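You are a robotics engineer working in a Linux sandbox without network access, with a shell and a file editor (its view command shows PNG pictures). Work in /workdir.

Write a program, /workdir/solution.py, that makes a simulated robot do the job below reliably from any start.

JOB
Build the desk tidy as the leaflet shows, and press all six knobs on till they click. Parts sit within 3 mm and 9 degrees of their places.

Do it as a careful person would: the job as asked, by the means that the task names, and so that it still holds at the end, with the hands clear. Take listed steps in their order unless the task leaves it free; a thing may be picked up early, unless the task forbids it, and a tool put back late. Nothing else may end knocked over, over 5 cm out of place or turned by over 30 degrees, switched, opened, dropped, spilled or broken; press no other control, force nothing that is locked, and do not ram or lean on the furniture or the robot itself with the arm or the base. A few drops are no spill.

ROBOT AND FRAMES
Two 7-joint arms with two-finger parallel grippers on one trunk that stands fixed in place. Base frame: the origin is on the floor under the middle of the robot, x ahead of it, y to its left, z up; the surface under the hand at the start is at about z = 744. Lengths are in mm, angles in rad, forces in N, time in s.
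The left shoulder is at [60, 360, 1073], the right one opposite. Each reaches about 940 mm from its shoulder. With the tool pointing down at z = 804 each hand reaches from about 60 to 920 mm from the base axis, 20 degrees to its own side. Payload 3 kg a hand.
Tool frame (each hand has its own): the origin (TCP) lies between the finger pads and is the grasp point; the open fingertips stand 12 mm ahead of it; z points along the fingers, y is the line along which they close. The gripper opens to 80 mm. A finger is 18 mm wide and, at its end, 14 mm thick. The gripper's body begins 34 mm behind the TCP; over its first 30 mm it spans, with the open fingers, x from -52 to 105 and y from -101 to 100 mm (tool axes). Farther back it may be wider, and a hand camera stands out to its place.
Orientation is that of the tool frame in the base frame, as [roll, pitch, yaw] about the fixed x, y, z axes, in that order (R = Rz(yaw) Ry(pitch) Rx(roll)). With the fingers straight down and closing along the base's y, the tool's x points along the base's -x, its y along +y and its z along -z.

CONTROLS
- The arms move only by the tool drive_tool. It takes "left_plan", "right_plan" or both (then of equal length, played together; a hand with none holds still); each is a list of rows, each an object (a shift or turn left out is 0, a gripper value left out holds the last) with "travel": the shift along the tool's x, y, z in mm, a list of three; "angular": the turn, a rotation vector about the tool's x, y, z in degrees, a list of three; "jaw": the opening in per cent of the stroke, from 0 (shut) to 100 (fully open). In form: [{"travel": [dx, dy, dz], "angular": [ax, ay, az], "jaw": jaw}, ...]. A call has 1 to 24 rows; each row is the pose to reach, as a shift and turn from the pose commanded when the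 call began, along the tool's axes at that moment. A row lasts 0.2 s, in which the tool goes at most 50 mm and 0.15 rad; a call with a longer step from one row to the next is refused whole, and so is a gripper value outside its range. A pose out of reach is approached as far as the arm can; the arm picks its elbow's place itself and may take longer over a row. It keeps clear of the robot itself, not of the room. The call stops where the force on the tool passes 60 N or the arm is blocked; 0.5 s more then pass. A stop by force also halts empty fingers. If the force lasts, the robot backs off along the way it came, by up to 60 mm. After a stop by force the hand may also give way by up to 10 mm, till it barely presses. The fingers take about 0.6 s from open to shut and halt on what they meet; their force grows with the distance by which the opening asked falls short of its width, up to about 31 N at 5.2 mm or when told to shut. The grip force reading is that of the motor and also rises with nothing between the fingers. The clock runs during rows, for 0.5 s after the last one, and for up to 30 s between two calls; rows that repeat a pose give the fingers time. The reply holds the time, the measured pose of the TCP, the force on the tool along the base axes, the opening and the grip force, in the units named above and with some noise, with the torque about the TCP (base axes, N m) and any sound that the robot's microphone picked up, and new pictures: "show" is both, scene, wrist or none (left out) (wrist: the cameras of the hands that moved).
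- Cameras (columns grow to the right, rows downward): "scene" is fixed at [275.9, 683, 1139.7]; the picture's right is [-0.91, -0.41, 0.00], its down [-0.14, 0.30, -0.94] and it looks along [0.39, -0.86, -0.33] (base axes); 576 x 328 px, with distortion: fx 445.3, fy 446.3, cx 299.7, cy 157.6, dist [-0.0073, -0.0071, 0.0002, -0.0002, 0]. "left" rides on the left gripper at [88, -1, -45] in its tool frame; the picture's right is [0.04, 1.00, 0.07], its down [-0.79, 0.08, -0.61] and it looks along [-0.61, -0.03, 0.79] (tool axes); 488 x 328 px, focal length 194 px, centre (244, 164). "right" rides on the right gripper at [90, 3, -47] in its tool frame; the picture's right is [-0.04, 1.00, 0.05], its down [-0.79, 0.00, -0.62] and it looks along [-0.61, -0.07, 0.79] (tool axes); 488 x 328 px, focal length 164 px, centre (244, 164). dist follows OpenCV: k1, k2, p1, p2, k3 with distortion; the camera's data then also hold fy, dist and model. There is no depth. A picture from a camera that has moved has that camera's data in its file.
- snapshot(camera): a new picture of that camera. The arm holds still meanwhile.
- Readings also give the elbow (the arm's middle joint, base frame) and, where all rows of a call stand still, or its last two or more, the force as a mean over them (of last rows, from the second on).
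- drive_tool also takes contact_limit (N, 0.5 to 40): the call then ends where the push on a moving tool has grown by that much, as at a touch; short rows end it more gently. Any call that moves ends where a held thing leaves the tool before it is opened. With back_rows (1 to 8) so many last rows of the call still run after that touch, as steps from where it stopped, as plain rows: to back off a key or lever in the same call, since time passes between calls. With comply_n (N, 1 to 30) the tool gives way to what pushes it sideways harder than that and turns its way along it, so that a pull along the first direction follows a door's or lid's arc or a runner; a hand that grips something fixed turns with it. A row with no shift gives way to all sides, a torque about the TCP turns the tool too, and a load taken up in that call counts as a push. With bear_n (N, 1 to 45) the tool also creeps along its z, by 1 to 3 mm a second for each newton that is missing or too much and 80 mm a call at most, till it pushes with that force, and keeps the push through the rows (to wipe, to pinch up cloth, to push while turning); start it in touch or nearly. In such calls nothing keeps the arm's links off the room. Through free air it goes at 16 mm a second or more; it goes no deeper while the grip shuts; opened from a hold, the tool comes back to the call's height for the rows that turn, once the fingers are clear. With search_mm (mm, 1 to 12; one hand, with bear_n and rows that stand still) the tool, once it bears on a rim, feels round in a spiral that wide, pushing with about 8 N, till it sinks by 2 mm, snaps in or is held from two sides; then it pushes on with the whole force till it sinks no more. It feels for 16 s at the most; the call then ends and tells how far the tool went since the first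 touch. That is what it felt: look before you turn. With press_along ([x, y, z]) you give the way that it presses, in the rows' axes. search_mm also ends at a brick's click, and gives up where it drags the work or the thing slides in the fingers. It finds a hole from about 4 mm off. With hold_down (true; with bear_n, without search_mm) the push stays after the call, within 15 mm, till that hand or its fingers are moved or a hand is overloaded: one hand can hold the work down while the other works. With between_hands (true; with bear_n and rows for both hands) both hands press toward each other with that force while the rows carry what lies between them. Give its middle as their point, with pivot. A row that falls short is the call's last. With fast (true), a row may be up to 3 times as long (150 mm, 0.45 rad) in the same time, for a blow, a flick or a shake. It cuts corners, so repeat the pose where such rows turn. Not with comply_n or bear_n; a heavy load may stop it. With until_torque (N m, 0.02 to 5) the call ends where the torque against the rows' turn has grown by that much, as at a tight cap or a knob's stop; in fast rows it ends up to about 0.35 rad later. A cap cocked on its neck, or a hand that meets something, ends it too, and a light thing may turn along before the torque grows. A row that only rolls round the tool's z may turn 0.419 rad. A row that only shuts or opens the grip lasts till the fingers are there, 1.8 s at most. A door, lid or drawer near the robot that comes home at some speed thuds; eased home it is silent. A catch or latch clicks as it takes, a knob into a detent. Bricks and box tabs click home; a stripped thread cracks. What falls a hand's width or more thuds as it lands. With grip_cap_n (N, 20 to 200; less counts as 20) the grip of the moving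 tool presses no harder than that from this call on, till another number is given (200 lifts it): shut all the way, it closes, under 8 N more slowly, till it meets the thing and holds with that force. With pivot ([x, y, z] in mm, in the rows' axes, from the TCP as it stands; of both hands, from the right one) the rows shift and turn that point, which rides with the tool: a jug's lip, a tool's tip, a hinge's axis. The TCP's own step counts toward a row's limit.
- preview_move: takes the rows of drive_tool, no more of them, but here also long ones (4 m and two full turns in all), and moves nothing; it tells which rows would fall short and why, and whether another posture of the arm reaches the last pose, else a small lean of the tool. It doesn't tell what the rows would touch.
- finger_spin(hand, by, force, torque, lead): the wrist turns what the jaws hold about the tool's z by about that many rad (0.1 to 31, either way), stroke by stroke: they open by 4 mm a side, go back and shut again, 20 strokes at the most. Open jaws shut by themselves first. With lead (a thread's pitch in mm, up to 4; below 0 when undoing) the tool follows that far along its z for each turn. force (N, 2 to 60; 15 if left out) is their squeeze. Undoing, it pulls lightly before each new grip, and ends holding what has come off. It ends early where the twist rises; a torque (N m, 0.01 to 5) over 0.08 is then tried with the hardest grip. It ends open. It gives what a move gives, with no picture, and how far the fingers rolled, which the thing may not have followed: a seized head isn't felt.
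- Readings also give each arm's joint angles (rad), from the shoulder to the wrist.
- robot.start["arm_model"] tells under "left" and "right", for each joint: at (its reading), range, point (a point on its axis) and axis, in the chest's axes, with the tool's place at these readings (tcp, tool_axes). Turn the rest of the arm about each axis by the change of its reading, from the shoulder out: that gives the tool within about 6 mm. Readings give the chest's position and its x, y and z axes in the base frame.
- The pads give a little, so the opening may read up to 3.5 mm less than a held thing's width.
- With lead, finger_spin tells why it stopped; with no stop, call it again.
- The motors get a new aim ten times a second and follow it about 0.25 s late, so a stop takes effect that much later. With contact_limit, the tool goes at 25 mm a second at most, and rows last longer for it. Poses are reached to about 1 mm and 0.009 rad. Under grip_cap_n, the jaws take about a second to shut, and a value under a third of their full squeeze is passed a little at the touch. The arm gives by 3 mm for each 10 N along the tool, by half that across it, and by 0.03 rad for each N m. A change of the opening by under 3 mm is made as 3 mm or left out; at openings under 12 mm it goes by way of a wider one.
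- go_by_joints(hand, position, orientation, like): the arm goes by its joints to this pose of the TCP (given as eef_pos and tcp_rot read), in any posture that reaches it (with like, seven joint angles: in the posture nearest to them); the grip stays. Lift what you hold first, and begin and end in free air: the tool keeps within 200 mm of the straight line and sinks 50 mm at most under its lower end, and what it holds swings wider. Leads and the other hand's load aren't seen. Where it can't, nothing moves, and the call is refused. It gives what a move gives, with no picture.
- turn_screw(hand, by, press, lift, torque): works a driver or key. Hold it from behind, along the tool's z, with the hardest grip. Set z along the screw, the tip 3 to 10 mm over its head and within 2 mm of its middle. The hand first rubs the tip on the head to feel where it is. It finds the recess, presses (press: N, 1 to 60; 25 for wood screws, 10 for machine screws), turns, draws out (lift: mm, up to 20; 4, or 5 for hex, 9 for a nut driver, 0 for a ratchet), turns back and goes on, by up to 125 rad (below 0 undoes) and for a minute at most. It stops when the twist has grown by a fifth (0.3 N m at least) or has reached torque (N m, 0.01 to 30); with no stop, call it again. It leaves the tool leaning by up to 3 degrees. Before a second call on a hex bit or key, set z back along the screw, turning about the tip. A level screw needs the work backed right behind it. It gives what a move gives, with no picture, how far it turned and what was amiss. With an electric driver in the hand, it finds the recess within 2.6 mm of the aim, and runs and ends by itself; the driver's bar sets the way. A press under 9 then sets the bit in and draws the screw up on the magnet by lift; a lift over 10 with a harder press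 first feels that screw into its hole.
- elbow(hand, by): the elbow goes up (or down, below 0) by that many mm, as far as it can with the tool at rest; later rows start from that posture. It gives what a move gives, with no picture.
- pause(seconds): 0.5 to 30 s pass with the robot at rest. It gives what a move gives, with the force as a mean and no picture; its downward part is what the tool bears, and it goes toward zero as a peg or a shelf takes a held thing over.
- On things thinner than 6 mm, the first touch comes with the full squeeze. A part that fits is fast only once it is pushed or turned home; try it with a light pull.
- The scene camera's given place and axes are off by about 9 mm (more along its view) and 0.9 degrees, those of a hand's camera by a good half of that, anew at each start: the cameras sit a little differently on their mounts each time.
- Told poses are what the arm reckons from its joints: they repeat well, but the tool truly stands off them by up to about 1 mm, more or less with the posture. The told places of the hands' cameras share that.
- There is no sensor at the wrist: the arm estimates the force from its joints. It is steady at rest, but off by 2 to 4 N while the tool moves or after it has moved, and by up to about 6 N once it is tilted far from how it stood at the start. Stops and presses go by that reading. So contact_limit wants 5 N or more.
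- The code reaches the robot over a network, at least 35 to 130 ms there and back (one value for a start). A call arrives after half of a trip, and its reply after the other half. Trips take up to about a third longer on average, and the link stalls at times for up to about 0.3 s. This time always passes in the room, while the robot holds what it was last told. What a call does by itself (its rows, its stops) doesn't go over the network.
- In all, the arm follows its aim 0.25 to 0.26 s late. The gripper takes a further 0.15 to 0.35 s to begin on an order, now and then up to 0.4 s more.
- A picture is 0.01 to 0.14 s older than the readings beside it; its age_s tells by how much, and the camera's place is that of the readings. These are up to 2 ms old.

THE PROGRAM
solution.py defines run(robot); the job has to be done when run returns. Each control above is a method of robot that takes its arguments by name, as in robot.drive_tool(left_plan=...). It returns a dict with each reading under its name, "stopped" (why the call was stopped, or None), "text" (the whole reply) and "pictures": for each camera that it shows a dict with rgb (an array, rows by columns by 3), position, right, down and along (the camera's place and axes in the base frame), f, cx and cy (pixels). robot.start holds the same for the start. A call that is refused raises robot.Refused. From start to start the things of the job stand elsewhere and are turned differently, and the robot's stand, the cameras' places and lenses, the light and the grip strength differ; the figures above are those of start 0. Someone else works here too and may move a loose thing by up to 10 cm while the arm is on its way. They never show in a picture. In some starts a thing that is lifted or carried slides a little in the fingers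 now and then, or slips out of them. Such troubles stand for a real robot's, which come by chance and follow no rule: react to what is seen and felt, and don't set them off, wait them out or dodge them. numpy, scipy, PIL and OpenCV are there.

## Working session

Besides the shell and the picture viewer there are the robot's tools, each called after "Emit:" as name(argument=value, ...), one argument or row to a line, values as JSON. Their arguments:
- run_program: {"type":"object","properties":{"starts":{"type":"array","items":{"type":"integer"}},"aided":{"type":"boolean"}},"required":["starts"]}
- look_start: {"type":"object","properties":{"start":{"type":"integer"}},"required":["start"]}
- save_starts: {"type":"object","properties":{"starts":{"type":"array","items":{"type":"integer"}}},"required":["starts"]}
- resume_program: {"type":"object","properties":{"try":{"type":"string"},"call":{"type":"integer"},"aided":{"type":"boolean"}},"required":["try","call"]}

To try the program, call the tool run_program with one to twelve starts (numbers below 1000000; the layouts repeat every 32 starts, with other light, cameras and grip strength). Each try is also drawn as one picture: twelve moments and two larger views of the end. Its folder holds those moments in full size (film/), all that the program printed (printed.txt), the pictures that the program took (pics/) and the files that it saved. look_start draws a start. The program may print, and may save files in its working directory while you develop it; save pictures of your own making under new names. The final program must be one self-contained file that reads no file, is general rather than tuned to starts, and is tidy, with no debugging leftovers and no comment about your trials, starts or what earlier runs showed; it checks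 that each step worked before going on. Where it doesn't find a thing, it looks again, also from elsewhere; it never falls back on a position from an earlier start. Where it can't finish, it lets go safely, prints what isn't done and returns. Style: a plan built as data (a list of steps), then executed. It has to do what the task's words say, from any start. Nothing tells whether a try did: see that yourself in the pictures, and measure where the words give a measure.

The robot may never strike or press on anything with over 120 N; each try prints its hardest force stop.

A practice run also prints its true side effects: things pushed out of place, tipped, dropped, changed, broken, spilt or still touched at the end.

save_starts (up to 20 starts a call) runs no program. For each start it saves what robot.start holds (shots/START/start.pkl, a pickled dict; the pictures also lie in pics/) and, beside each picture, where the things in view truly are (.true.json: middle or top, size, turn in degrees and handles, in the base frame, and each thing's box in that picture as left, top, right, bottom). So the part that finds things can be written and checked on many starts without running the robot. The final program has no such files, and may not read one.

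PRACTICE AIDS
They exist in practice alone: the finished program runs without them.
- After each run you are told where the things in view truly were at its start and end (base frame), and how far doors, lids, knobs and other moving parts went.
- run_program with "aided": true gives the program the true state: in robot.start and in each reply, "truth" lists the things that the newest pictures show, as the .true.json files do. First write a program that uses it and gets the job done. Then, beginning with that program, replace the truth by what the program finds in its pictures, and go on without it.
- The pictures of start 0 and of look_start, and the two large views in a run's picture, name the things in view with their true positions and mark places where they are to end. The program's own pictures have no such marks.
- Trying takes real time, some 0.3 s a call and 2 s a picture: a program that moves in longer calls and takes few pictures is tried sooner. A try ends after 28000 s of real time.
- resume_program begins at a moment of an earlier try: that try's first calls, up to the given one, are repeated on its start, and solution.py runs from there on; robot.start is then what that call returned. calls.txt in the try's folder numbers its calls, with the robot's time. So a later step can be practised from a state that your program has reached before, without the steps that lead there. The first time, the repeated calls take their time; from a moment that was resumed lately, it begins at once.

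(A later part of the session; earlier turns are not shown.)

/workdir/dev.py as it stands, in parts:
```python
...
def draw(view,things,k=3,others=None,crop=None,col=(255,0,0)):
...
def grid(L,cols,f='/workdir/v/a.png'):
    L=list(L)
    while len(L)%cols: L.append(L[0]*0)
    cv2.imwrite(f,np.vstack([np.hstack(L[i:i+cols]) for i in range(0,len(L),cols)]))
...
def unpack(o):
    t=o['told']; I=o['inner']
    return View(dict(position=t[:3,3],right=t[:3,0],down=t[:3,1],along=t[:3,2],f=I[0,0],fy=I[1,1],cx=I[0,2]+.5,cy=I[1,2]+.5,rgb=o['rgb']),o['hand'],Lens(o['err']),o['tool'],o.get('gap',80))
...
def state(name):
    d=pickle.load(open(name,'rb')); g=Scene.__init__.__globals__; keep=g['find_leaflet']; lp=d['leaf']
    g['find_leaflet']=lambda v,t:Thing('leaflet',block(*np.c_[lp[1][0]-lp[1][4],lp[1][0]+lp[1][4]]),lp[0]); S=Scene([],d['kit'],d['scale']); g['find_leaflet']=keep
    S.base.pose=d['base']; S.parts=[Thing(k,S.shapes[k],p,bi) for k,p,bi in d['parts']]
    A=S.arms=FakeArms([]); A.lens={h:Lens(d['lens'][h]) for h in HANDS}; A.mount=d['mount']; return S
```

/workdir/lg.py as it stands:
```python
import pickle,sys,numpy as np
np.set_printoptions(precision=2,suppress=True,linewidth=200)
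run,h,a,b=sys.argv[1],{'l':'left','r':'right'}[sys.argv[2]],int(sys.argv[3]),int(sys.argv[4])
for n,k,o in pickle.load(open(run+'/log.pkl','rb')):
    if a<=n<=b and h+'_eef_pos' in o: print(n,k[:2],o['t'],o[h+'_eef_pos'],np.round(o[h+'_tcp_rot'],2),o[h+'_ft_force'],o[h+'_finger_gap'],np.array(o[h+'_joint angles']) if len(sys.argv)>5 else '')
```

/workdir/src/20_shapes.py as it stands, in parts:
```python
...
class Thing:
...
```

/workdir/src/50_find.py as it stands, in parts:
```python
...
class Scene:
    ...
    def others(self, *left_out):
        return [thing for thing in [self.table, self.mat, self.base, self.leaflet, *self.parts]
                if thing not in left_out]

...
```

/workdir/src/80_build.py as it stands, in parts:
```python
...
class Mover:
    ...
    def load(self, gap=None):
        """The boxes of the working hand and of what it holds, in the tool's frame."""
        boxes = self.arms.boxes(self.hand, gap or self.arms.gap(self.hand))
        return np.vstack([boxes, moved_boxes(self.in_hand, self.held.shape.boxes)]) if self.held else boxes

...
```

```bash
cd /workdir && cat src/80_build.py; cat t_common.py t_main.py mk.sh brief.sh ed.py
```

```text
# ---------------------------------------------------------------- moving and looking

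# Poses from which the left hand looks over its half of the kit, and at one spot: x, y, height, heading and dip.
SURVEY = [(-90, 290, 165, 60, 20), (-130, 300, 165, 0, 20), (-20, 330, 165, -50, 20), (140, 310, 165, 0, 10),
          (130, 270, 160, -150, 10), (120, 90, 150, -170, 10), (20, 70, 140, -170, 0), (20, 70, 140, -85, 0),
          (20, 70, 140, 0, 0), (20, 70, 140, 60, 0), (10, 90, 150, 55, 35), (-120, 90, 160, 0, 35),
          (-90, 130, 150, -100, 35), (110, 170, 160, -20, 5), (-40, 200, 260, 0, 10)]
CLOSE_LOOK = [(30, 0, 150, -150, 5), (0, 40, 150, -75, 10), (-40, 0, 160, 0, 10), (0, -40, 150, 60, 10),
              (50, 0, 210, 0, 10)]
SLIDES = sorted(itertools.product(range(-9, 10, 3), repeat=2), key=length)
ON_THE_SPOT = (2, 2, 0.1, 0.002, 0.002, 0.1)
IN_THE_SLOT = (1, 0.5, 0.05, 0.04, 0.001, 0.01)


def viewpoints(hand, frame, stations):
    for x, y, z, heading, dip in stations:
        pose = frame @ shift(x, y * SIDE[hand], z) @ turn(Z, heading * SIDE[hand]) @ turn(Y, dip) @ DOWN
        pose = within_reach(hand, pose, 700)
        if posture(hand, pose).strain < np.inf:
            yield pose


class Mover:
    """Moves one hand at a time over the kit and keeps the scene up to date."""

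    def __init__(self, robot):
        self.arms = Arms(robot)
        self.scene = self.planner = self.transfer = None
        self.hand = HANDS[0]
        self.held = self.in_hand = self.last_seen = None

    @property
    def aim(self):
        return self.arms.aim[self.hand]

    def survey(self):
        """Finds the kit, calibrates the cameras on it, and locates every part."""
        arms = self.arms
        views = [arms.look(hand) for hand in HANDS]
        for hand in sorted(HANDS, key=lambda hand: SIDE[hand] * arms.pose(hand)[1, 3]):
            overview = shift(540, 230 * SIDE[hand], 1030) @ turn(Y, 15) @ DOWN
            arms.drive(hand, sweep(hand, arms.aim[hand], overview), settle=2)
        views += [arms.look(hand) for hand in HANDS]
        rough = rough_kit(views)[0]
        for self.hand in HANDS:
            hand, idle = self.hand, OTHER[self.hand]
            arms.drive(idle, sweep(idle, arms.aim[idle], REST[idle]), settle=0)
            for pose in viewpoints(hand, rough, SURVEY):
                arms.drive(hand, sweep(hand, self.aim, pose), settle=2)
                views.append(arms.look(hand))
        scene = self.scene = Scene(views, *calibrate(views, rough))
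        fit_thing(scene.base, views, [scene.mat], (1, 1, 0.01, 1e-4, 1e-4, 0.01))
        for view in views:
            view.move(inverse(register(view, scene.on_mat(), scene.on_mat())[0]))
        scene.find_racked_panels(views)
        scene.find_loose("post", views)
        scene.find_loose("knob", views)
        self.planner = Planner(scene, arms)
        for kind in STOCK:
            self.search(kind)
        return views

    def search(self, kind):
        """Looks for the missing parts of this kind: first where one was last seen, then everywhere."""
        scene, views = self.scene, []
        tours = [(hand, scene.kit, SURVEY) for hand in (self.hand, OTHER[self.hand])]
        if self.last_seen is not None:
            hands = sorted(HANDS, key=lambda hand: length(SHOULDER[hand] - self.last_seen))
            tours = [(hands[0], shift(*self.last_seen[:2], scene.kit[2, 3]), CLOSE_LOOK)]
            tours += [(hand, scene.kit, SURVEY) for hand in hands]
        self.last_seen = None
        for hand, frame, stations in tours:
            if scene.missing(kind):
                self.use(hand)
                self.travel(self.aloft(self.aim), gap=STROKE)
                for pose in viewpoints(hand, frame, stations):
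                    self.travel(self.aloft(pose))
                    views.append(self.observe())
                for view in views:
                    view.move(inverse(register(view, scene.on_mat(), scene.others())[0]))
                scene.find_loose(kind, views)

    def lose(self, part, what_happened):
        """Forgets where the part is, so that it will be looked for."""
        self.scene.parts.remove(part)
        self.held, self.last_seen = None, part.middle
        raise Trouble(f"the {part.kind} part {what_happened}")

    def use(self, hand):
        """Makes this the working hand; the other one goes out of its way."""
        if self.arms.twisted(self.hand):
            self.travel(within_reach(self.hand, shift(z=50) @ self.aloft(self.aim), 640), settle=0)
            self.arms.untwist(self.hand)
        if hand != self.hand:
            self.travel(REST[self.hand], settle=0)
            self.hand = hand

    def drive(self, waypoints, **options):
        stopped = self.arms.drive(self.hand, waypoints, **options)
        if self.held:
            self.held.pose = self.arms.pose(self.hand) @ self.in_hand
            if self.arms.gap(self.hand) < 1.5 or stopped and "left the" in stopped:
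                self.lose(self.held, "slipped out of the fingers")
        return stopped

    def rise(self, height, step=ROW_TRAVEL, settle=0):
        self.drive([within_reach(self.hand, shift(z=height) @ self.aim, FULL_STRETCH + 3)], step=step, settle=settle)

    def load(self, gap=None):
        """The boxes of the working hand and of what it holds, in the tool's frame."""
        boxes = self.arms.boxes(self.hand, gap or self.arms.gap(self.hand))
        return np.vstack([boxes, moved_boxes(self.in_hand, self.held.shape.boxes)]) if self.held else boxes

    def aloft(self, tool, headroom=HEADROOM):
        return self.planner.aloft(self.hand, tool, self.load(), headroom)

    def travel(self, goal, gap=None, settle=2):
        stopped = self.drive(self.planner.path(self.hand, goal, self.load(gap)), settle=settle)
        if stopped:
            raise Trouble(f"the arm stopped on its way ({stopped})")
        if gap is not None:
            self.arms.set_gap(self.hand, gap)

    def observe(self, anchors=None):
        """A picture from the working hand, which also tells exactly where that hand and the mat are."""
        scene, view = self.scene, self.arms.look(self.hand)
        riding = scene.on_mat(self.held)
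        slide, self.fit = register(view, riding, scene.others(), slides=SLIDES)
        for thing in riding + ([self.transfer.start, self.transfer.end] if self.transfer else []):
            thing.pose = slide @ thing.pose
        if anchors:
            view.move(inverse(register(view, anchors, scene.others(), (1.5, 1.5))[0]))
        self.arms.set_pose(self.hand, view.tool)
        if self.held:
            self.held.pose = view.tool @ self.in_hand
        return view

    def refit(self, part, view, sigmas=ON_THE_SPOT):
        if part.kind in PANEL_OUTLINES and self.scene.slot_of(part) is not None:
            part.pose = self.scene.slot_of(part)
            return fit_thing(part, [view], self.scene.others(), IN_THE_SLOT, (4, 3, 2, 1.5))
        return fit_thing(part, [view], self.scene.others(), sigmas, frame=shift(*part.position))


# ---------------------------------------------------------------- doing the steps

ATTEMPTS = 8
PROBES = [(0, 0), (-0.8, 0), (0.8, 0), (0, 0.8), (0, -0.8), (-1.6, 0), (1.6, 0)]
FULL_PRESS, LIGHT_PRESS = 47.0, 12.0


class Builder(Mover):
    """Carries out the plan's steps and checks each of them."""

    def pick(self):
        """Takes the transfer's part after a close look at it, and lifts it."""
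        scene, transfer = self.scene, self.transfer
        part, start, width = transfer.part, transfer.start, transfer.grip.width
        self.use(transfer.hand)
        self.travel(self.aloft(shift(z=40) @ start.pose @ transfer.take), width + start.play)
        for height in (start.rise, 0):
            fit = self.refit(part, self.observe())
            if fit.count > 12 and fit.agreement < 0.55:
                self.lose(part, "is not where it was")
            start.pose = scene.as_gripped(part)
            if height:
                self.drive(self.planner.descent(self.hand, shift(z=height) @ start.pose @ transfer.take), settle=2)
            elif self.drive([start.pose @ transfer.take], step=5, contact_limit=10):
                self.lose(part, "cannot be reached: the hand met something")
        gap = self.arms.set_gap(self.hand, 0)
        if abs(gap - width + 1) > 2:
            self.arms.set_gap(self.hand, max(gap, width) + start.play)
            self.lose(part, f"is not in the fingers, which closed to {gap:.1f} mm")
        self.held, self.in_hand = part, clamped(part, inverse(self.arms.pose(self.hand)) @ start.pose)
        self.rise(16, step=6)

    def check_hold(self, view):
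        """Measures how the part sits in the fingers."""
        fit = fit_thing(self.held, [view], self.scene.others(), (0.5, 0.2, 0.5, 0.003, 0.01, 0.005), frame=view.tool)
        self.in_hand = inverse(view.tool) @ self.held.pose
        return fit

    def foot(self, pose):
        """The middle of the held part's lower end, were the part at this pose."""
        return np.r_[pose[:2, 3], lowest(moved_boxes(pose, self.held.shape.boxes))]

    def steer(self, goal, heights):
        """Sinks the held part to these heights over the goal, centring its foot; returns how far that is off."""
        for height in heights:
            miss = self.foot(goal) + height * Z - self.foot(self.held.pose)
            if self.drive([shift(*miss * (0.8, 0.8, 1)) @ self.aim], step=5, settle=0, contact_limit=8):
                break
        return length((self.foot(goal) - self.foot(self.held.pose))[:2])

    def lower(self, goal, height, force, step=5):
        """Sinks the held part to this height over the goal or till it meets something; returns what is missing."""
        self.drive([shift(z=goal[2, 3] + height - self.held.position[2]) @ self.aim],
                   step=step, settle=0, contact_limit=force)
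        return self.held.position[2] - goal[2, 3] - height

    def between_grooves(self, seat, view):
        """A panel's seat, moved to where the grooves of its two posts truly are."""
        mouths = []
        for side in (-1, 1):
            rod = moved(seat, (side * self.scene.scale * PITCH / 2, 0, 0))
            post = min((part for part in self.scene.tidy() if part.kind == "post"), key=lambda p: length(p.position - rod))
            self.refit(post, view, (0.5, 0.5, 0.05, 0.001, 0.001, 0.05))
            axes = np.r_[post.pose[:3, :2].T, -post.pose[:3, :2].T]
            mouths.append(post.position + 9 * axes[np.argmin(side * axes @ seat[:3, 0])])
        (x0, y0, _), (x1, y1, _) = moved(inverse(seat), mouths)
        return seat @ shift((x0 + x1) / 2, (y0 + y1) / 2) @ turn(Z, np.degrees((y1 - y0) / (x1 - x0)))

    def line_up(self, station, attitude):
        """Looks at the held part and its seat, turns the part to match, and returns the seat."""
        view = self.observe(self.scene.tidy() if station.final else None)
        self.check_hold(view)
        seat = station.pose @ attitude
        if station.final and self.held.kind in GROOVED:
            seat = self.between_grooves(seat, view)
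        twist = np.r_[0, 0, 0, difference(seat, self.held.pose)[3:]]
        if length(twist) > 0.012:
            self.drive([nudged(self.aim, twist)])
        return seat

    def put(self, station, tool):
        """Brings the held part over the station and feeds it in; `tool` is the planned pose in the station's frame."""
        attitude = min(symmetries(self.held.kind), key=lambda same: length(difference(same, tool @ self.in_hand)[3:]))
        drop = length((tool @ inverse(self.transfer.grip.tool))[:3, 3])
        self.travel(self.aloft(station.pose @ attitude @ inverse(self.in_hand), self.scene.scale * ROD_TIP + 11))
        seat = self.line_up(station, attitude)
        if self.held.position[2] - seat[2, 3] > station.depth + 30:
            self.steer(seat, (self.held.position[2] - seat[2, 3] - 10, station.rise))
            seat = self.line_up(station, attitude)
        for offset in PROBES:
            if self.steer(seat @ shift(*offset), station.depth + np.array([7, 4.5, 3, 1.5])) > 3:
                raise Trouble("it cannot be brought over its place")
            if not station.depth or self.lower(seat, max(station.depth - 18, station.depth / 2), 6, step=2) < 1.5:
                break
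        else:
            raise Trouble("it does not go in")
        if all(self.lower(seat, drop - 1, force) > 4.5 for force in (8, 18)):
            raise Trouble("it jams on its way down")
        return seat

    def let_go(self, station):
        self.arms.set_gap(self.hand, self.arms.gap(self.hand) + station.play)
        self.held = None

    def push(self, force):
        """Pushes down harder and harder, till a click is heard or this force is reached, then just bears on."""
        start, unloaded = self.aim, self.arms.force(self.hand)
        while not self.arms.clicked and start[2, 3] - self.aim[2, 3] < 45:
            felt = self.arms.force(self.hand) - unloaded
            if felt[2] > force or self.drive([shift(*0.1 * felt[:2], -np.clip((force + 4 - felt[2]) / 4, 1, 6)) @ self.aim]):
                break
        self.drive([shift(z=self.arms.pose(self.hand)[2, 3] - start[2, 3] - 3.5) @ start], step=5)

    def press_top(self, part, force):
        """Presses on the part's top with the tips of the shut fingers."""
        hand, tool = self.planner.touch(part)
        self.use(hand)
        self.travel(self.aloft(tool), gap=0)
        self.observe()
        self.drive([shift(z=-3) @ tool], step=4, contact_limit=8)
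        self.push(force)
        self.rise(25)

    def offset(self, part, seat):
        """Looks at a built-in part from the side and returns how it is off its seat, or None if it isn't there."""
        above = self.aloft(shift(z=20) @ self.aim)
        if part.kind in PANEL_OUTLINES:
            turned = (within_reach(self.hand, nudged(above, np.r_[0, 0, 0, angle * Z])) for angle in (-1, 1))
            above = self.aloft(min(turned, key=lambda pose: (posture(self.hand, pose).strain, pose[0, 0])))
        self.travel(above)
        view = self.observe(self.scene.tidy(part))
        for height in (0, 3, 6, 9, 12):
            part.pose = shift(z=height) @ seat
            fit = self.refit(part, view, (0.5, 0.5, 1.5, 0.005, 0.005, 0.1 if part.kind == "post" else 0.01))
            if fit.agreement > 0.6 or fit.count < 8:
                return difference(part.pose, seat)
        return None

    def build_in(self):
        """Puts the held part on its seat, presses it home and checks that it sits there."""
        part, station = self.held, self.transfer.end
        self.arms.clicked = False
        seat = self.put(station, self.transfer.leave)
        if part.kind == "knob":
            self.push(FULL_PRESS)
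        self.let_go(station)
        self.rise(20, step=10)
        part.pose, part.built_in = seat, True
        offset = self.offset(part, seat)
        if offset is None and not self.arms.clicked:
            self.lose(part, "is not on its seat")
        if part.kind == "knob":
            for _ in range(2):
                if not self.arms.clicked:
                    self.press_top(part, FULL_PRESS)
        elif offset[2] > 2:
            self.press_top(part, LIGHT_PRESS)
            self.offset(part, seat)

    def set_down(self, station, tool):
        part, spot = self.held, self.put(station, tool)
        self.let_go(station)
        self.rise(20, step=10)
        part.pose = spot

    def station(self, step):
        scene = self.scene
        seat = scene.base.pose @ inverse(scene.kit) @ scene.place(*step.seat, step.heading)
        drops = {"knob": (0,), "purple": (0, 3)}.get(step.kind, (0, 5, 10))
        return Station(seat, scene.scale * step.depth, 6, drops, final=True)

    def advance(self, step):
        """Moves a part for this step onto its seat, or toward it; returns whether it has arrived."""
        scene = self.scene
        if self.held:
            self.set_down(self.transfer.start, self.transfer.take)
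        if self.last_seen is not None or not scene.loose(step.kind):
            self.search(step.kind)
        if not scene.loose(step.kind):
            raise Impasse("no part for it is to be seen")
        self.transfer = self.planner.choose(scene.loose(step.kind), self.station(step))
        self.pick()
        if self.transfer.end.final:
            self.build_in()
        else:
            self.set_down(self.transfer.end, self.transfer.leave)
        return self.transfer.end.final

    def do(self, step):
        for _ in range(ATTEMPTS):
            try:
                if self.advance(step):
                    return
            except Trouble as trouble:
                print(f"{step.name}: {trouble}")
        raise Impasse("it failed too often")

    def withdraw(self):
        """Lets go of what is held and takes the hands clear."""
        self.use(self.hand)
        self.travel(REST[self.hand])


import pickle,time
np.set_printoptions(precision=2,suppress=True,linewidth=200)
def d6(a,b):
    d=difference(a,b); d[3:]=np.degrees(d[3:]); return d
def pack(v): return dict(hand=v.hand,tool=v.tool,told=v.told,inner=v.inner,rgb=v.rgb.astype('u1'),gap=getattr(v,'gap',80),err=v.lens.error)
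def save_state(b,name):
    S=b.scene
    pickle.dump(dict(kit=S.kit,scale=S.scale,base=S.base.pose,leaf=(S.leaflet.pose,S.leaflet.shape.boxes[0]),parts=[(p.kind,p.pose,p.built_in) for p in S.parts],lens={h:b.arms.lens[h].error for h in HANDS},mount=b.arms.mount,hand=b.hand,aim=b.arms.aim,bias=b.arms.bias),open(name,'wb'))
LOG=[]
class Proxy:
    def __init__(s,r,n=0): s.r=r; s.n=n; s.start=r.start; s.Refused=r.Refused; s.truth=r.start.get('truth')
    def __getattr__(s,k):
        def f(**a):
            s.n+=1; o=getattr(s.r,k)(**a); s.truth=o.get('truth') or s.truth
            LOG.append((s.n,k,{q:o[q] for q in o if q=='t' or q.startswith(('left_','right_'))}))
            x={q:o[q] for q in o if not q.startswith(('left_','right_','chest','left joints','right joints','stopped in')) and q not in('t','text','pictures','truth') and o[q]}
            if x: print('    #%d'%s.n,str(x).replace('the force on the tool changed by as much as was asked; the commanded pose now lies on the row\'s line, as far along as the tool got','contact')[:300])
            return o
        return f
def load_state(b,name):
    d=pickle.load(open(name,'rb')); g=globals(); keep=g['find_leaflet']; lp=d['leaf']
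    g['find_leaflet']=lambda v,t:Thing('leaflet',block(*np.c_[lp[1][0]-lp[1][4],lp[1][0]+lp[1][4]]),lp[0]); S=b.scene=Scene([],d['kit'],d['scale']); g['find_leaflet']=keep
    S.base.pose=d['base']; S.parts=[Thing(k,S.shapes[k],p,bi) for k,p,bi in d['parts']]
    for h in HANDS: b.arms.lens[h].error=d['lens'][h]
    b.arms.mount,b.hand,b.arms.aim,b.arms.bias=d['mount'],d['hand'],d['aim'],d['bias']; b.planner=Planner(S,b.arms)
def tdesc(S,T):
    L=inverse(S.kit)@T; return '%s lean%d hd%d'%((L[:3,3]/S.scale).round().astype(int).tolist(),degrees_between(L[:3,2],-Z)*(1 if L[2,0]<0 else -1),np.degrees(np.arctan2(-L[0,1],L[1,1])))
VIEWS=[]
def wrap(cls,name,after,before=None):
    if not hasattr(cls,name): return
    f=getattr(cls,name)
    def g(s,*a,**k):
        c=before(s,*a,**k) if before else None; r=f(s,*a,**k)
        if after: after(s,c,r,*a,**k)
        return r
    setattr(cls,name,g)
def _obs(b,c,v,*a,**k):
    d=d6(b.scene.kit,c)[[0,1,5]]
    if b.fit.agreement<.68 or abs(d*[1,1,4]).max()>1.5: print('  #%d kit %.2f/%d'%(b.arms.robot.n,b.fit.agreement,b.fit.count),d)
    v.gap=b.arms.gap(v.hand); VIEWS.append((b.arms.robot.n,pack(v),[(p.kind,p.pose,p.built_in,p is b.held) for p in b.scene.parts],b.arms.robot.truth))
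wrap(Builder,'observe',_obs,lambda b,*a:b.scene.kit)
wrap(Builder,'refit',lambda b,c,f,p,*a,**k:print('  #%d refit'%b.arms.robot.n,p.kind,'%.2f/%d'%(f.agreement,f.count),d6(p.pose,c)[[0,1,2,5]]),lambda b,p,*a,**k:p.pose)
wrap(Builder,'check_hold',lambda b,c,f,*a,**k:print('  #%d hold %.2f/%d'%(b.arms.robot.n,f.agreement,f.count),d6(b.in_hand,c)),lambda b,*a,**k:b.in_hand)
wrap(Builder,'steer',lambda b,c,r,g,h:print('  steer',(b.foot(b.held.pose)-b.foot(g))@g[:3,:3],d6(b.held.pose,g)[3:]))
wrap(Builder,'lower',lambda b,c,r,g,h,*a,**k:print('  lower',round(r,1),round(h,1),(b.foot(b.held.pose)-b.foot(g))@g[:3,:3],b.arms.force(b.hand)))
def _true(b,c,f,v):
    T=b.arms.robot.truth; p=b.held
    if not T: return
    S=np.vstack(p.shape.solids); mid=(S.min(0)+S.max(0))/2; pose=v.tool@c; m=moved(pose,mid)
    t=min(T,key=lambda t:length(t['centre']-m)); d=t['centre']-m; tilt=degrees_between(pose[:3,2],Z); tilt=min(tilt,180-tilt)
    if p.kind in t['name'] and length(d)<25 and (length(d)>1.9 or abs(min(t['tilt'],180-t['tilt'])-tilt)>1.9): print('  SLID',p.kind,'true-believed in tool axes',d@v.tool[:3,:3],'tilt',t['tilt'],round(tilt),'after fit',(t['centre']-moved(p.pose,mid))@v.tool[:3,:3])
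wrap(Builder,'check_hold',_true,lambda b,*a,**k:b.in_hand)
def _pick(b):
    t=b.transfer; print(' pick',t.hand,round(t.cost,1),tdesc(b.scene,t.start.pose@t.take),'->',tdesc(b.scene,t.end.pose@t.leave),'' if t.end.final else 'STOPOVER','t=%d'%b.arms.reading['t'])
wrap(Builder,'pick',None,_pick)
wrap(Builder,'push',lambda b,c,r,f:print('  push',b.arms.clicked,max([o.get(b.hand+'_ft_force',[0,0,0]) for n,k,o in LOG[c:]],key=lambda f:f[2])),lambda b,f:len(LOG))
wrap(Builder,'search',lambda b,c,r,k:print(' searched',k,'missing',b.scene.missing(k),[(a,round(float(s),2),round(float(g),2)) for a,s,g in b.scene.log[c:]][:12]),lambda b,k:len(b.scene.log))
wrap(Builder,'press_top',None,lambda b,p,f:print(' PRESS_TOP',p.kind))
wrap(Arms,'untwist',lambda a,c,r,h:print(' untwist',c[:3],a.reading[h+'_joint angles'][:3]),lambda a,h:a.reading[h+'_joint angles'])
RESUME=None; LAST=20
def run(robot):
    r=Proxy(robot); b=Builder(r); first=0
    try:
        if RESUME: load_state(b,RESUME); first,r.n=map(int,RESUME[:-4].split('_')[-2:])
        else:
            V=b.survey(); print('scale',b.scene.scale,'kit',b.scene.kit[:3,3],{k:b.scene.missing(k) for k in STOCK if b.scene.missing(k)})
            pickle.dump(([pack(v) for v in V],r.truth),open('sv.pkl','wb'))
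        for i,st in list(enumerate(PLAN))[first:LAST]:
            save_state(b,'state_%d_%d.pkl'%(i,r.n)); print('STEP',i,st.name,'call',r.n); b.do(st)
        save_state(b,'state_%d_%d.pkl'%(LAST,r.n)); b.withdraw(); print('ALL DONE')
    except (Trouble,Impasse) as e: print('TROUBLE',e)
    finally: pickle.dump(VIEWS,open('views.pkl','wb')); pickle.dump(LOG,open('log.pkl','wb'))
    print(' '*2500)
#!/bin/bash
# mk.sh [state file to resume from] [LAST]
cd /workdir
if [ -n "$1" ] && [ "$1" != - ]; then R="'$(realpath $1)'"; else R=None; fi
sed -i "1s#.*#RESUME=$R; LAST=${2:-20}#" t_main.py; python build.py t_common.py t_main.py; python -m pyflakes solution.py 2>/dev/null | head; python -c "import solution"
#!/bin/bash
# only the unusual lines of the last N runs
for d in $(ls -d runs/* | tail -${1:-1}); do echo "== $d"; python - $d <<'P'
import sys,re
step='';n=0
for l in open(sys.argv[1]+'/printed.txt'):
    l=l.rstrip()
    if not l.strip() or 'untwist' in l or "'snap'" in l or 'push True' in l or 'steer' in l or re.search(r'contact"}$',l): continue
    if l.startswith('STEP'): cur=step=l; continue
    m=re.search(r'(refit \w+|hold) ([\d.]+)/(\d+) \[(.*)\]',l)
    if m:
        v=[abs(float(x)) for x in m[4].split()]
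        if float(m[2])>.7 and int(m[3])>=8 and max(v[:3])<1.5 and max(v[3:])<3: continue
    m=re.search(r'lower ([-\d.]+) ([-\d.]+)',l)
    if m and float(m[1])<(1.5 if float(m[2])>0 else 3.6 if 'knob' in cur else 2): continue
    if m and 'post' in cur and 6<float(m[1])<10: continue
    if l.startswith(' pick') and 'STOP' not in l: step+=' |'+l; continue
    if step: print(step[:170]); step=''
    print(re.sub(' +',' ',l)[:190]); n+=1
    if n>60: print('...'); break
P
done
def sub(f,a,b):
    s=open(f).read(); assert s.count(a)==1,(f,a,s.count(a)); open(f,'w').write(s.replace(a,b))
def between(f,a,b,new):
    s=open(f).read(); assert s.count(a)==1,(f,a,s.count(a)); i=s.index(a); j=s.index(b,i+1) if b else len(s); open(f,'w').write(s[:i]+new+s[j:])
import glob
G,SH,FIT,ARM,FIND,PL,ST,B=sorted(glob.glob('/workdir/src/[1-8]0_*.py'))
```

```bash
cd /workdir && cat dev.py m21.py m22.py m24.py build.py lastlog.sh; ls runs | tail -12; nproc; free -g | head -2
```

```text
import glob,pickle,sys,time
for _f in sorted(glob.glob('/workdir/src/[0-9]*.py')): exec(compile(open(_f).read(),_f,'exec'))
np.set_printoptions(precision=2,suppress=True,linewidth=200)
def draw(view,things,k=3,others=None,crop=None,col=(255,0,0)):
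    im=cv2.resize(view.rgb.clip(0,255).astype('u1'),None,fx=k,fy=k,interpolation=cv2.INTER_CUBIC); A=[]
    for t in things:
        p,d=visible_marks(view,t,things if others is None else others)
        for u in project(view.matrix()@t.pose,p)[0]:
            q=np.round((u+.5)*k-.5).astype(int); cv2.circle(im,tuple(q),1 if k>2 else 0,col if t.kind not in('knob','pink','orange') else (0,255,0),-1); A.append(q)
    if crop:
        c=((project(view.matrix(),things[0].boxes[:,0].mean(0)[None])[0][0]+.5)*k); im=cv2.getRectSubPix(im,(crop,crop),tuple(np.round(c).clip(-3000,3000)+.5))
    return im[::-1,::-1,::-1].copy()
def grid(L,cols,f='/workdir/v/a.png'):
    L=list(L)
    while len(L)%cols: L.append(L[0]*0)
    cv2.imwrite(f,np.vstack([np.hstack(L[i:i+cols]) for i in range(0,len(L),cols)]))
def load_survey(path):
    out,T=pickle.load(open(path,'rb')); lens={h:Lens() for h in HANDS}; V=[]
    for o in out:
        t=o['told']; I=o['inner']
        V.append(View(dict(position=t[:3,3],right=t[:3,0],down=t[:3,1],along=t[:3,2],f=I[0,0],fy=I[1,1],cx=I[0,2]+.5,cy=I[1,2]+.5,rgb=o['rgb']),o['hand'],lens[o['hand']],o['tool'],o.get('gap',80)))
    return V,T
def case(n):
    f,K,s,E=pickle.load(open(f'/workdir/cal/{n}.pkl','rb')); V,T=load_survey(f)
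    for v in V: v.lens.error=E[v.hand]
    return V,K,s,T
CASES=sorted(int(f.split('/')[-1][:-4]) for f in glob.glob('/workdir/cal/*.pkl'))
def scene(n):
    V,K,s,T=case(n); lp,parts=pickle.load(open(f'/workdir/cal/{n}.parts','rb'))
    g=Scene.__init__.__globals__; keep=g['find_leaflet']; g['find_leaflet']=lambda v,t:Thing('leaflet',block(*np.c_[lp[1][0]-lp[1][4],lp[1][0]+lp[1][4]]),lp[0])
    S=Scene(V,K,s); g['find_leaflet']=keep; S.parts=[S.thing(k,p) for k,p in parts]
    return V,S,T
def facing(v,c,half=20,k=4,up=Z):
    d=unit(c-v.camera[:3,3]); r=unit(cross(d,up)); P=np.eye(4); P[:3,:3]=np.c_[cross(d,r),r,-d]; P[:3,3]=c
    a=np.arange(-half,half,1/k); return sample(v.rgb,project(v.matrix(),plane(P,a,a))[0],smooth=cv2.INTER_CUBIC).clip(0,255)[...,::-1].astype('u1').copy()
class FakeArms(Arms):
    def __init__(s,V):
        s.lens={v.hand:v.lens for v in V}; s.mount={v.hand:inverse(v.tool)@v.told for v in V}; s.aim=dict(REST)
def tdesc(S,T):
    L=inverse(S.kit)@T; return '%s lean%d hd%d'%((L[:3,3]/S.scale).round().astype(int).tolist(),degrees_between(L[:3,2],-Z)*(1 if L[2,0]<0 else -1),np.degrees(np.arctan2(-L[0,1],L[1,1])))
def why(S,P,part,pose,play=14,n=8,rise=25):
    R=[]
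    for hand in HANDS:
        for g in P.grips[part.kind]:
            for sy in symmetries(part.kind):
                T=pose@sy@g.tool
                if T[2,2]>-.25: continue
                p=posture(hand,T); B=moved_boxes(T,P.arms.boxes(hand,g.width+play))
                if p.stretch>730: continue
                c,b,o=min((clearance(b[None],o.boxes),i,o.kind) for i,b in enumerate(B) for o in S.others(part))
                R.append((min(c,3)-max(0,p.stretch-711)-(5 if p.strain>1e9 else 0),hand,tdesc(S,T),np.round([p.stretch,p.swivel,p.bend,p.roll]),round(c,1),b,o))
    for r in sorted(R,key=lambda r:-r[0])[:n]: print('    ',*r[1:])
def unpack(o):
    t=o['told']; I=o['inner']
    return View(dict(position=t[:3,3],right=t[:3,0],down=t[:3,1],along=t[:3,2],f=I[0,0],fy=I[1,1],cx=I[0,2]+.5,cy=I[1,2]+.5,rgb=o['rgb']),o['hand'],Lens(o['err']),o['tool'],o.get('gap',80))
def shape_of(kind,s): return (post_shape() if kind=='post' else knob_shape() if kind=='knob' else panel_shape(PANEL_OUTLINES[kind])).scaled(s)
def state(name):
    d=pickle.load(open(name,'rb')); g=Scene.__init__.__globals__; keep=g['find_leaflet']; lp=d['leaf']
    g['find_leaflet']=lambda v,t:Thing('leaflet',block(*np.c_[lp[1][0]-lp[1][4],lp[1][0]+lp[1][4]]),lp[0]); S=Scene([],d['kit'],d['scale']); g['find_leaflet']=keep
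    S.base.pose=d['base']; S.parts=[Thing(k,S.shapes[k],p,bi) for k,p,bi in d['parts']]
    A=S.arms=FakeArms([]); A.lens={h:Lens(d['lens'][h]) for h in HANDS}; A.mount=d['mount']; return S
from dev import *
run=sys.argv[1]
W=pickle.load(open(run+'/views.pkl','rb')); st=pickle.load(open(sorted(glob.glob(run+'/state_0_*'))[0],'rb'))
L={n:o for n,k,o in pickle.load(open(run+'/log.pkl','rb'))} if glob.glob(run+'/log.pkl') else {}
s=st['scale']; kit=Thing('kit',(mat_shape()+base_shape()).scaled(s),st['kit'])
for n,p,parts,T in W:
    v=unpack(p); D=kit.pose@inverse(st['kit'])
    oth=[Thing(k,shape_of(k,s),q if h else D@q) for k,q,b,h in parts]
    f=fit_thing(kit,[v],oth,(3,3,1,.001,.001,.02),(4,3,2,1.5))
    d=difference(kit.pose,st['kit']); d[3:]=np.degrees(d[3:])
    pk=[np.round(t['centre'],1)[:2].tolist() for t in T if 'pink' in str(t.get('name',t))[:40]]
    print(n,L.get(n-1,{}).get('t'),v.hand[0],'%.2f/%d'%(f.agreement,f.count),d[[0,1,2,5]],pk)
from dev import *
run=sys.argv[1]; kind=sys.argv[2]; calls=list(map(int,sys.argv[3:]))
W=pickle.load(open(run+'/views.pkl','rb')); st=pickle.load(open(sorted(glob.glob(run+'/state_*'))[0],'rb')); s=st['scale']; O=[]
for n,p,parts,T in W:
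    if n in calls:
        v=unpack(p); oth=[Thing(k,shape_of(k,s),q) for k,q,b,h in parts]
        t=min((o for o in oth if o.kind==kind),key=lambda o:length(o.position-v.tool[:3,3]))
        print(n,t.middle,[(x['centre'],x['yaw'],x['tilt']) for x in T or [] if kind in x['name']],v.tool[:3,3])
        O.append(draw(v,[t],k=4,others=oth,crop=400))
grid(O,len(O))
from dev import *
def held_views(run):
    W=pickle.load(open(run+'/views.pkl','rb')); s=pickle.load(open(sorted(glob.glob(run+'/state_*'))[0],'rb'))['scale']; sh={k:shape_of(k,s) for k in STOCK}
    for n,p,parts,T in W:
        oth=[Thing(k,sh[k],q) for k,q,b,h in parts]; H=[o for o,q in zip(oth,parts) if q[3]]
        if H: yield n,unpack(p),H[0],oth
if __name__=='__main__':
  O=[]
  for run,calls in (('runs/017_start141',[81]),('runs/017_start147',[450,527])):
    for n,v,t,oth in held_views(run):
        if n not in calls: continue
        O.append(draw(v,[t],k=2,others=oth,crop=400)); p0=t.pose; R=[]
        for x,z,a in itertools.product((-6,-3,0,3,6),(-6,-3,0,3,6),(-10,-5,0,5,10)):
            t.pose=v.tool@shift(x,0,z)@turn(Y,a)@inverse(v.tool)@p0
            f=fit_thing(t,[v],oth,(2,.2,2,.003,.05,.005),frame=v.tool); d=difference(inverse(v.tool)@t.pose@inverse(p0)@v.tool,np.eye(4)); d[3:]*=57.3
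            R.append((f.agreement,f.count,d,t.pose))
        R.sort(key=lambda r:-r[0]); print(n); [print('  %.2f/%d'%r[:2],r[2]) for r in R[:4]]
        t.pose=R[0][3]; O.append(draw(v,[t],k=2,others=oth,crop=400))
  grid(O[::2]+O[1::2],3)
import glob,sys
fs=sorted(glob.glob('/workdir/src/[0-9]*.py'))
src=''.join(open(f).read() for f in fs)
for f in sys.argv[1:]: src+='\n\n'+open(f).read()
open('/workdir/solution.py','w').write(src.rstrip()+'\n'); compile(src,'solution.py','exec')
#!/bin/bash
d=${1:-$(ls -d runs/* | tail -1)}; echo $d; grep -v '^\s*$' $d/printed.txt | cut -c1-${2:-220}
013_start134
014_start134
015_start134
016_start134
017_start129
017_start138
017_start141
017_start147
018_start128
018_start130
018_start141
018_start155
2
               total        used        free      shared  buff/cache   available
Mem:               3           0           3           0           0           3
```

```bash
cd /workdir && ./lastlog.sh runs/018_start128 200 | grep -n -A25 'STEP 6' | head -60; echo; ./lastlog.sh runs/018_start130 200 | grep -B3 -A6 -E '#22[35] kit' | head -50
```

```text
100:STEP 6 left teal back panel call 266
101- pick right 2.4 [-30, 189, 72] lean10 hd90 -> [85, 35, 81] lean9 hd89  t=410
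102-  #269 refit teal 0.94/32 [-0.33  0.51  0.    0.36]
103-  #271 kit 0.68/481 [ 3.07 -0.59  0.21]
104-  #271 refit teal 0.78/67 [-1.39 -0.16  0.   -0.58]
105-  #277 kit 0.93/909 [-3.14  0.64 -0.17]
106-  #277 hold 0.89/35 [ 0.09 -0.1   0.12 -0.04  0.05 -0.06]
107-  SLID teal true-believed in tool axes [-0.59 -0.27  4.16] tilt 0 0 after fit [-0.65 -0.14  4.03]
108-  #277 refit post 0.97/104 [ 0.18 -0.32 -0.01 -0.02]
109-  #277 refit post 0.96/80 [-0.2   0.06  0.   -0.58]
110-  steer [-0.37 -0.44 77.39] [-0.33  0.38  0.37]
111-    #282 {'stopped': "stopped in row 4 (right hand): contact"}
112-  lower 20.8 56.3 [-0.58 -0.68 76.94] [ 1.2 -1.6 -1.3]
113-  steer [-0.43 -0.19 75.29] [-0.33  0.38  0.37]
114-  lower 0.1 56.3 [-0.36  0.05 56.29] [ 0.9 -0.3 -1.3]
115-    #288 {'stopped': "stopped in row 12 (right hand): contact"}
116-  lower 5.2 -1.0 [-0.91 -0.7   3.99] [ 0.6 -1.1 -0.4]
117-  lower 5.3 -1.0 [-0.68 -1.14  4.12] [-0.6 -2.9  7.5]
118-left teal back panel: it jams on its way down
119-  #291 hold 0.89/35 [-0.18  0.08  0.02 -0.03 -0.11  0.07]
120-  SLID teal true-believed in tool axes [-0.45 -0.2   4.95] tilt 0 0 after fit [-0.33 -0.25  4.95]
121-  steer [ 0.26  0.31 23.7 ] [-0.02 -0.03  0.62]
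122-  #294 hold 0.89/35 [ 0.24 -0.2   0.14  0.02  0.1  -0.13]
123-  SLID teal true-believed in tool axes [ 0.11 -1.36  4.65] tilt 0 0 after fit [-0.07 -1.19  4.5 ]
124-  steer [-0.1  -0.24 13.77] [-0.12 -0.11 -0.27]
125-  lower -0.4 6.1 [-0.1  -0.25  5.67] [ 1.2 -1.2 -1.4]

  #218 refit post 0.99/111 [ 0.38 -0.45 -0.49 -0.22]
STEP 4 front right post call 218
 pick left 1.9 [-160, 263, 62] lean-9 hd-46 -> [15, -70, 84] lean-10 hd179  t=362
  #223 kit 0.75/454 [-2.53  0.37  0.08]
  #223 refit post 0.94/116 [-0.44 -0.72 -0.01  0.23]
  #225 kit 0.76/140 [ 2.8   0.76 -0.07]
  #225 refit post 0.85/114 [ 0.2   0.6  -0.02  1.45]
  #233 kit 0.71/1222 [-2.46 -0.92 -0.03]
  #233 hold 0.98/104 [-0.49  0.32 -0.35 -0.31 -0.26 -0.1 ]
  steer [ 0.33  0.12 87.76] [ 0.24 -0.11  0.05]
  lower 0.3 68.4 [-0.3   0.06 68.6 ] [ 1.6 -0.8  0.5]
  lower 1.7 -1.0 [-0.08  0.6   0.65] [ 2.5 -0.3  2.9]
```

```bash
cd /workdir && ./lastlog.sh runs/018_start130 200 | grep -A45 'STEP 9' | head -70; ./lastlog.sh runs/018_start141 200 | tail -22
```

```text
STEP 9 right yellow side panel call 338
 pick right 4.0 [90, -190, 55] lean0 hd90 -> [50, -70, 64] lean0 hd0  t=548
  #342 refit yellow 0.94/52 [-0.55 -0.16  0.    0.51]
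  #344 refit yellow 0.95/38 [ 0.01 -0.57 -0.    0.13]
  #350 hold 0.97/33 [-0.25 -0.21 -0.32 -0.02  0.22 -0.06]
  #350 refit post 0.93/94 [ 0.85 -0.03  0.    0.49]
  #350 refit post 0.96/79 [ 0.31  0.47  0.   -0.04]
  steer [ 0.29  0.03 77.97] [-0.09 -0.05 -0.27]
    #356 {'stopped': "stopped in row 5 (right hand): contact"}
  lower 16.4 58.4 [ 0.37  0.33 74.85] [-1.6  0.5  1.9]
  steer [-0.16  0.02 78.45] [-0.1   0.01 -0.27]
    #361 {'stopped': "stopped in row 6 (right hand): contact"}
  lower 15.0 58.4 [-1.35  0.16 73.45] [-0.9 -0.5 -0.1]
  steer [ 0.27 -0.32 77.97] [-0.09 -0.05 -0.27]
    #366 {'stopped': "stopped in row 5 (right hand): contact"}
  lower 15.9 58.4 [ 0.84 -0.11 74.35] [-1.1  0.4  0.7]
  steer [ 0.04 -0.14 78.57] [-0.09 -0.05 -0.27]
    #371 {'stopped': "stopped in row 6 (right hand): contact"}
  lower 15.4 58.4 [-0.29  1.   73.76] [-1.4  1.1  3. ]
  steer [-0.13 -0.05 78.3 ] [-0.1   0.13 -0.27]
    #376 {'stopped': "stopped in row 5 (right hand): contact"}
  lower 15.2 58.4 [ 0.06  0.24 73.6 ] [0.4 1.3 2.4]
  steer [-0.3  -0.41 78.5 ] [-0.1   0.13 -0.27]
    #381 {'stopped': "stopped in row 6 (right hand): contact"}
  lower 14.7 58.4 [-0.96  0.63 73.17] [-0.3 -0.4  1.3]
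  steer [-1.24  0.21 75.45] [-0.11  0.24 -0.16]
    #386 {'stopped': "stopped in row 5 (right hand): contact"}
  lower 15.1 58.4 [ 0.73 -0.21 73.45] [-3.8 -0.8  2.1]
right yellow side panel: it does not go in
  #388 hold 0.56/33 [-0.33 -0.18 -0.13  0.12 -0.16 -0.37]
  SLID yellow true-believed in tool axes [-6.26 -0.21 -3.81] tilt 0 0 after fit [-6.03 -0.11 -3.68]
  steer [ 0.31 -0.32 25.24] [ 0.12 -0.03  0.62]
  #391 hold 0.72/32 [-0.15 -0.07 -0.1   0.08 -0.07 -0.22]
  SLID yellow true-believed in tool axes [-7.48  0.7  -2.96] tilt 0 0 after fit [-7.37  0.72 -2.86]
  steer [ 0.88  0.66 13.84] [ 0.13 -0.09 -0.09]
  lower 2.0 6.2 [ 0.87 -0.85  8.18] [-0.6  0.5  4.6]
  steer [ 0.84  0.23 14.24] [ 0.13 -0.09 -0.09]
  lower 1.4 6.2 [0.24 0.11 7.58] [-2.1  0.8  4.4]
    #403 {'stopped': "stopped in row 2 (right hand): contact"}
  lower 8.4 -1.0 [ 0.21 -0.4   7.28] [-0.9  1.6  2.5]
  lower 7.9 -1.0 [-0.11 -0.84  6.5 ] [-3.1 -0.8 13.5]
right yellow side panel: it jams on its way down
  #406 hold 0.50/32 [-0.19 -0.18 -0.08  0.06 -0.04 -0.2 ]
  SLID yellow true-believed in tool axes [-10.16   0.31  -5.55] tilt 0 0 after fit [-10.     0.45  -5.47]
  steer [ 0.01 -0.66 25.23] [-0.15 -0.02  0.24]
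  #409 hold 0.80/34 [-0.13  0.09 -0.12  0.06 -0.09 -0.11]
  File "<frozen runpy>", line 88, in _run_code
  File "solution.py", line 1767, in run
    save_state(b,'state_%d_%d.pkl'%(i,r.n)); print('STEP',i,st.name,'call',r.n); b.do(st)
                                                                                 ~~~~^^^^
  File "solution.py", line 1683, in do
    if self.advance(step):
       ~~~~~~~~~~~~^^^^^^
  File "solution.py", line 1669, in advance
    self.search(step.kind)
    ~~~~~~~~~~~^^^^^^^^^^^
  File "solution.py", line 1729, in g
    c=before(s,*a,**k) if before else None; r=f(s,*a,**k)
                                              ~^^^^^^^^^^
  File "solution.py", line 1428, in search
    scene.find_loose(kind, views)
    ~~~~~~~~~~~~~~~~^^^^^^^^^^^^^
  File "solution.py", line 1056, in find_loose
    finders = {"post": (standing_posts, lying_posts), "knob": (loose_knobs,)}[kind]
              ~~~~~~~~~~~~~~~~~~~~~~~~~~~~~~~~~~~~~~~~~~~~~~~~~~~~~~~~~~~~~~~^^^^^^
KeyError: 'teal'
```

```bash
cd /workdir && cat > m25.py <<'E'
from dev import *
# overlay of whole scene in views: run calls
def views_of(run):
    W=pickle.load(open(run+'/views.pkl','rb'))
    sts=sorted((int(f[:-4].split('_')[-1]),f) for f in glob.glob(run+'/state_*'))
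    for n,p,parts,T in W:
        f=[f for c,f in sts if c<n]
        yield n,p,parts,T,(f[-1] if f else sts[0][1])
if __name__=='__main__':
    O=[]
    for a in sys.argv[1:]:
        run,calls=a.split(':'); calls=list(map(int,calls.split(',')))
        for n,p,parts,T,f in views_of('runs/'+run):
            if n in calls:
                S=state(f); v=unpack(p); S.parts=[Thing(k,S.shapes[k],q) for k,q,b,h in parts]
                O.append(draw(v,[S.mat,S.base]+S.parts,k=2,others=S.others()))
    grid(O,2)
E
python m25.py 018_start128:269,271 018_start130:223,225 018_start141:259 018_start130:350; ./lastlog.sh runs/018_start141 200 | grep -A8 'STEP 6'; python lg.py runs/018_start141 r 257 261;  python lg.py runs/018_start141 l 257 261
```

```text
STEP 6 left teal back panel call 251
 pick right 1.6 [-30, 189, 72] lean0 hd90 -> [85, 35, 81] lean0 hd89  t=390
  #256 refit teal 1.00/48 [-0.27  0.48 -0.    0.66]
  #259 refit teal 0.93/59 [ 0.27  0.28 -0.   -0.3 ]
    #260 {'stopped': "stopped in row 3 (right hand): contact"}
left teal back panel: the teal part cannot be reached: the hand met something
Traceback (most recent call last):
257 dr 400.2 [558.3, 212.9, 846.3] [ 3.13 -0.01 -1.48] [0.9, -1.8, 0.7] 17.9 
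258 dr 401.4 [558.4, 212.9, 846.3] [ 3.13 -0.01 -1.48] [0.7, -1.7, 0.6] 17.9 
260 dr 402.6 [559.5, 213.4, 845.1] [ 3.13 -0.01 -1.48] [1.3, -2.0, -0.3] 17.9 
261 dr 408.0 [376.5, -500.5, 1037.8] [ 3.14  0.   -3.14] [0.9, -0.3, -1.5] 17.9 
257 dr 400.2 [380.3, 500.7, 1036.9] [-3.14  0.   -3.14] [0.6, -0.1, -3.1] 26.3 
258 dr 401.4 [380.2, 500.7, 1036.9] [-3.14  0.   -3.14] [0.6, -0.1, -3.2] 26.3 
260 dr 402.6 [380.3, 500.7, 1036.8] [-3.14  0.   -3.14] [0.2, 0.3, -2.9] 26.3 
261 dr 408.0 [380.3, 500.5, 1036.8] [-3.14  0.   -3.14] [1.0, 1.1, -1.6] 26.3 
```

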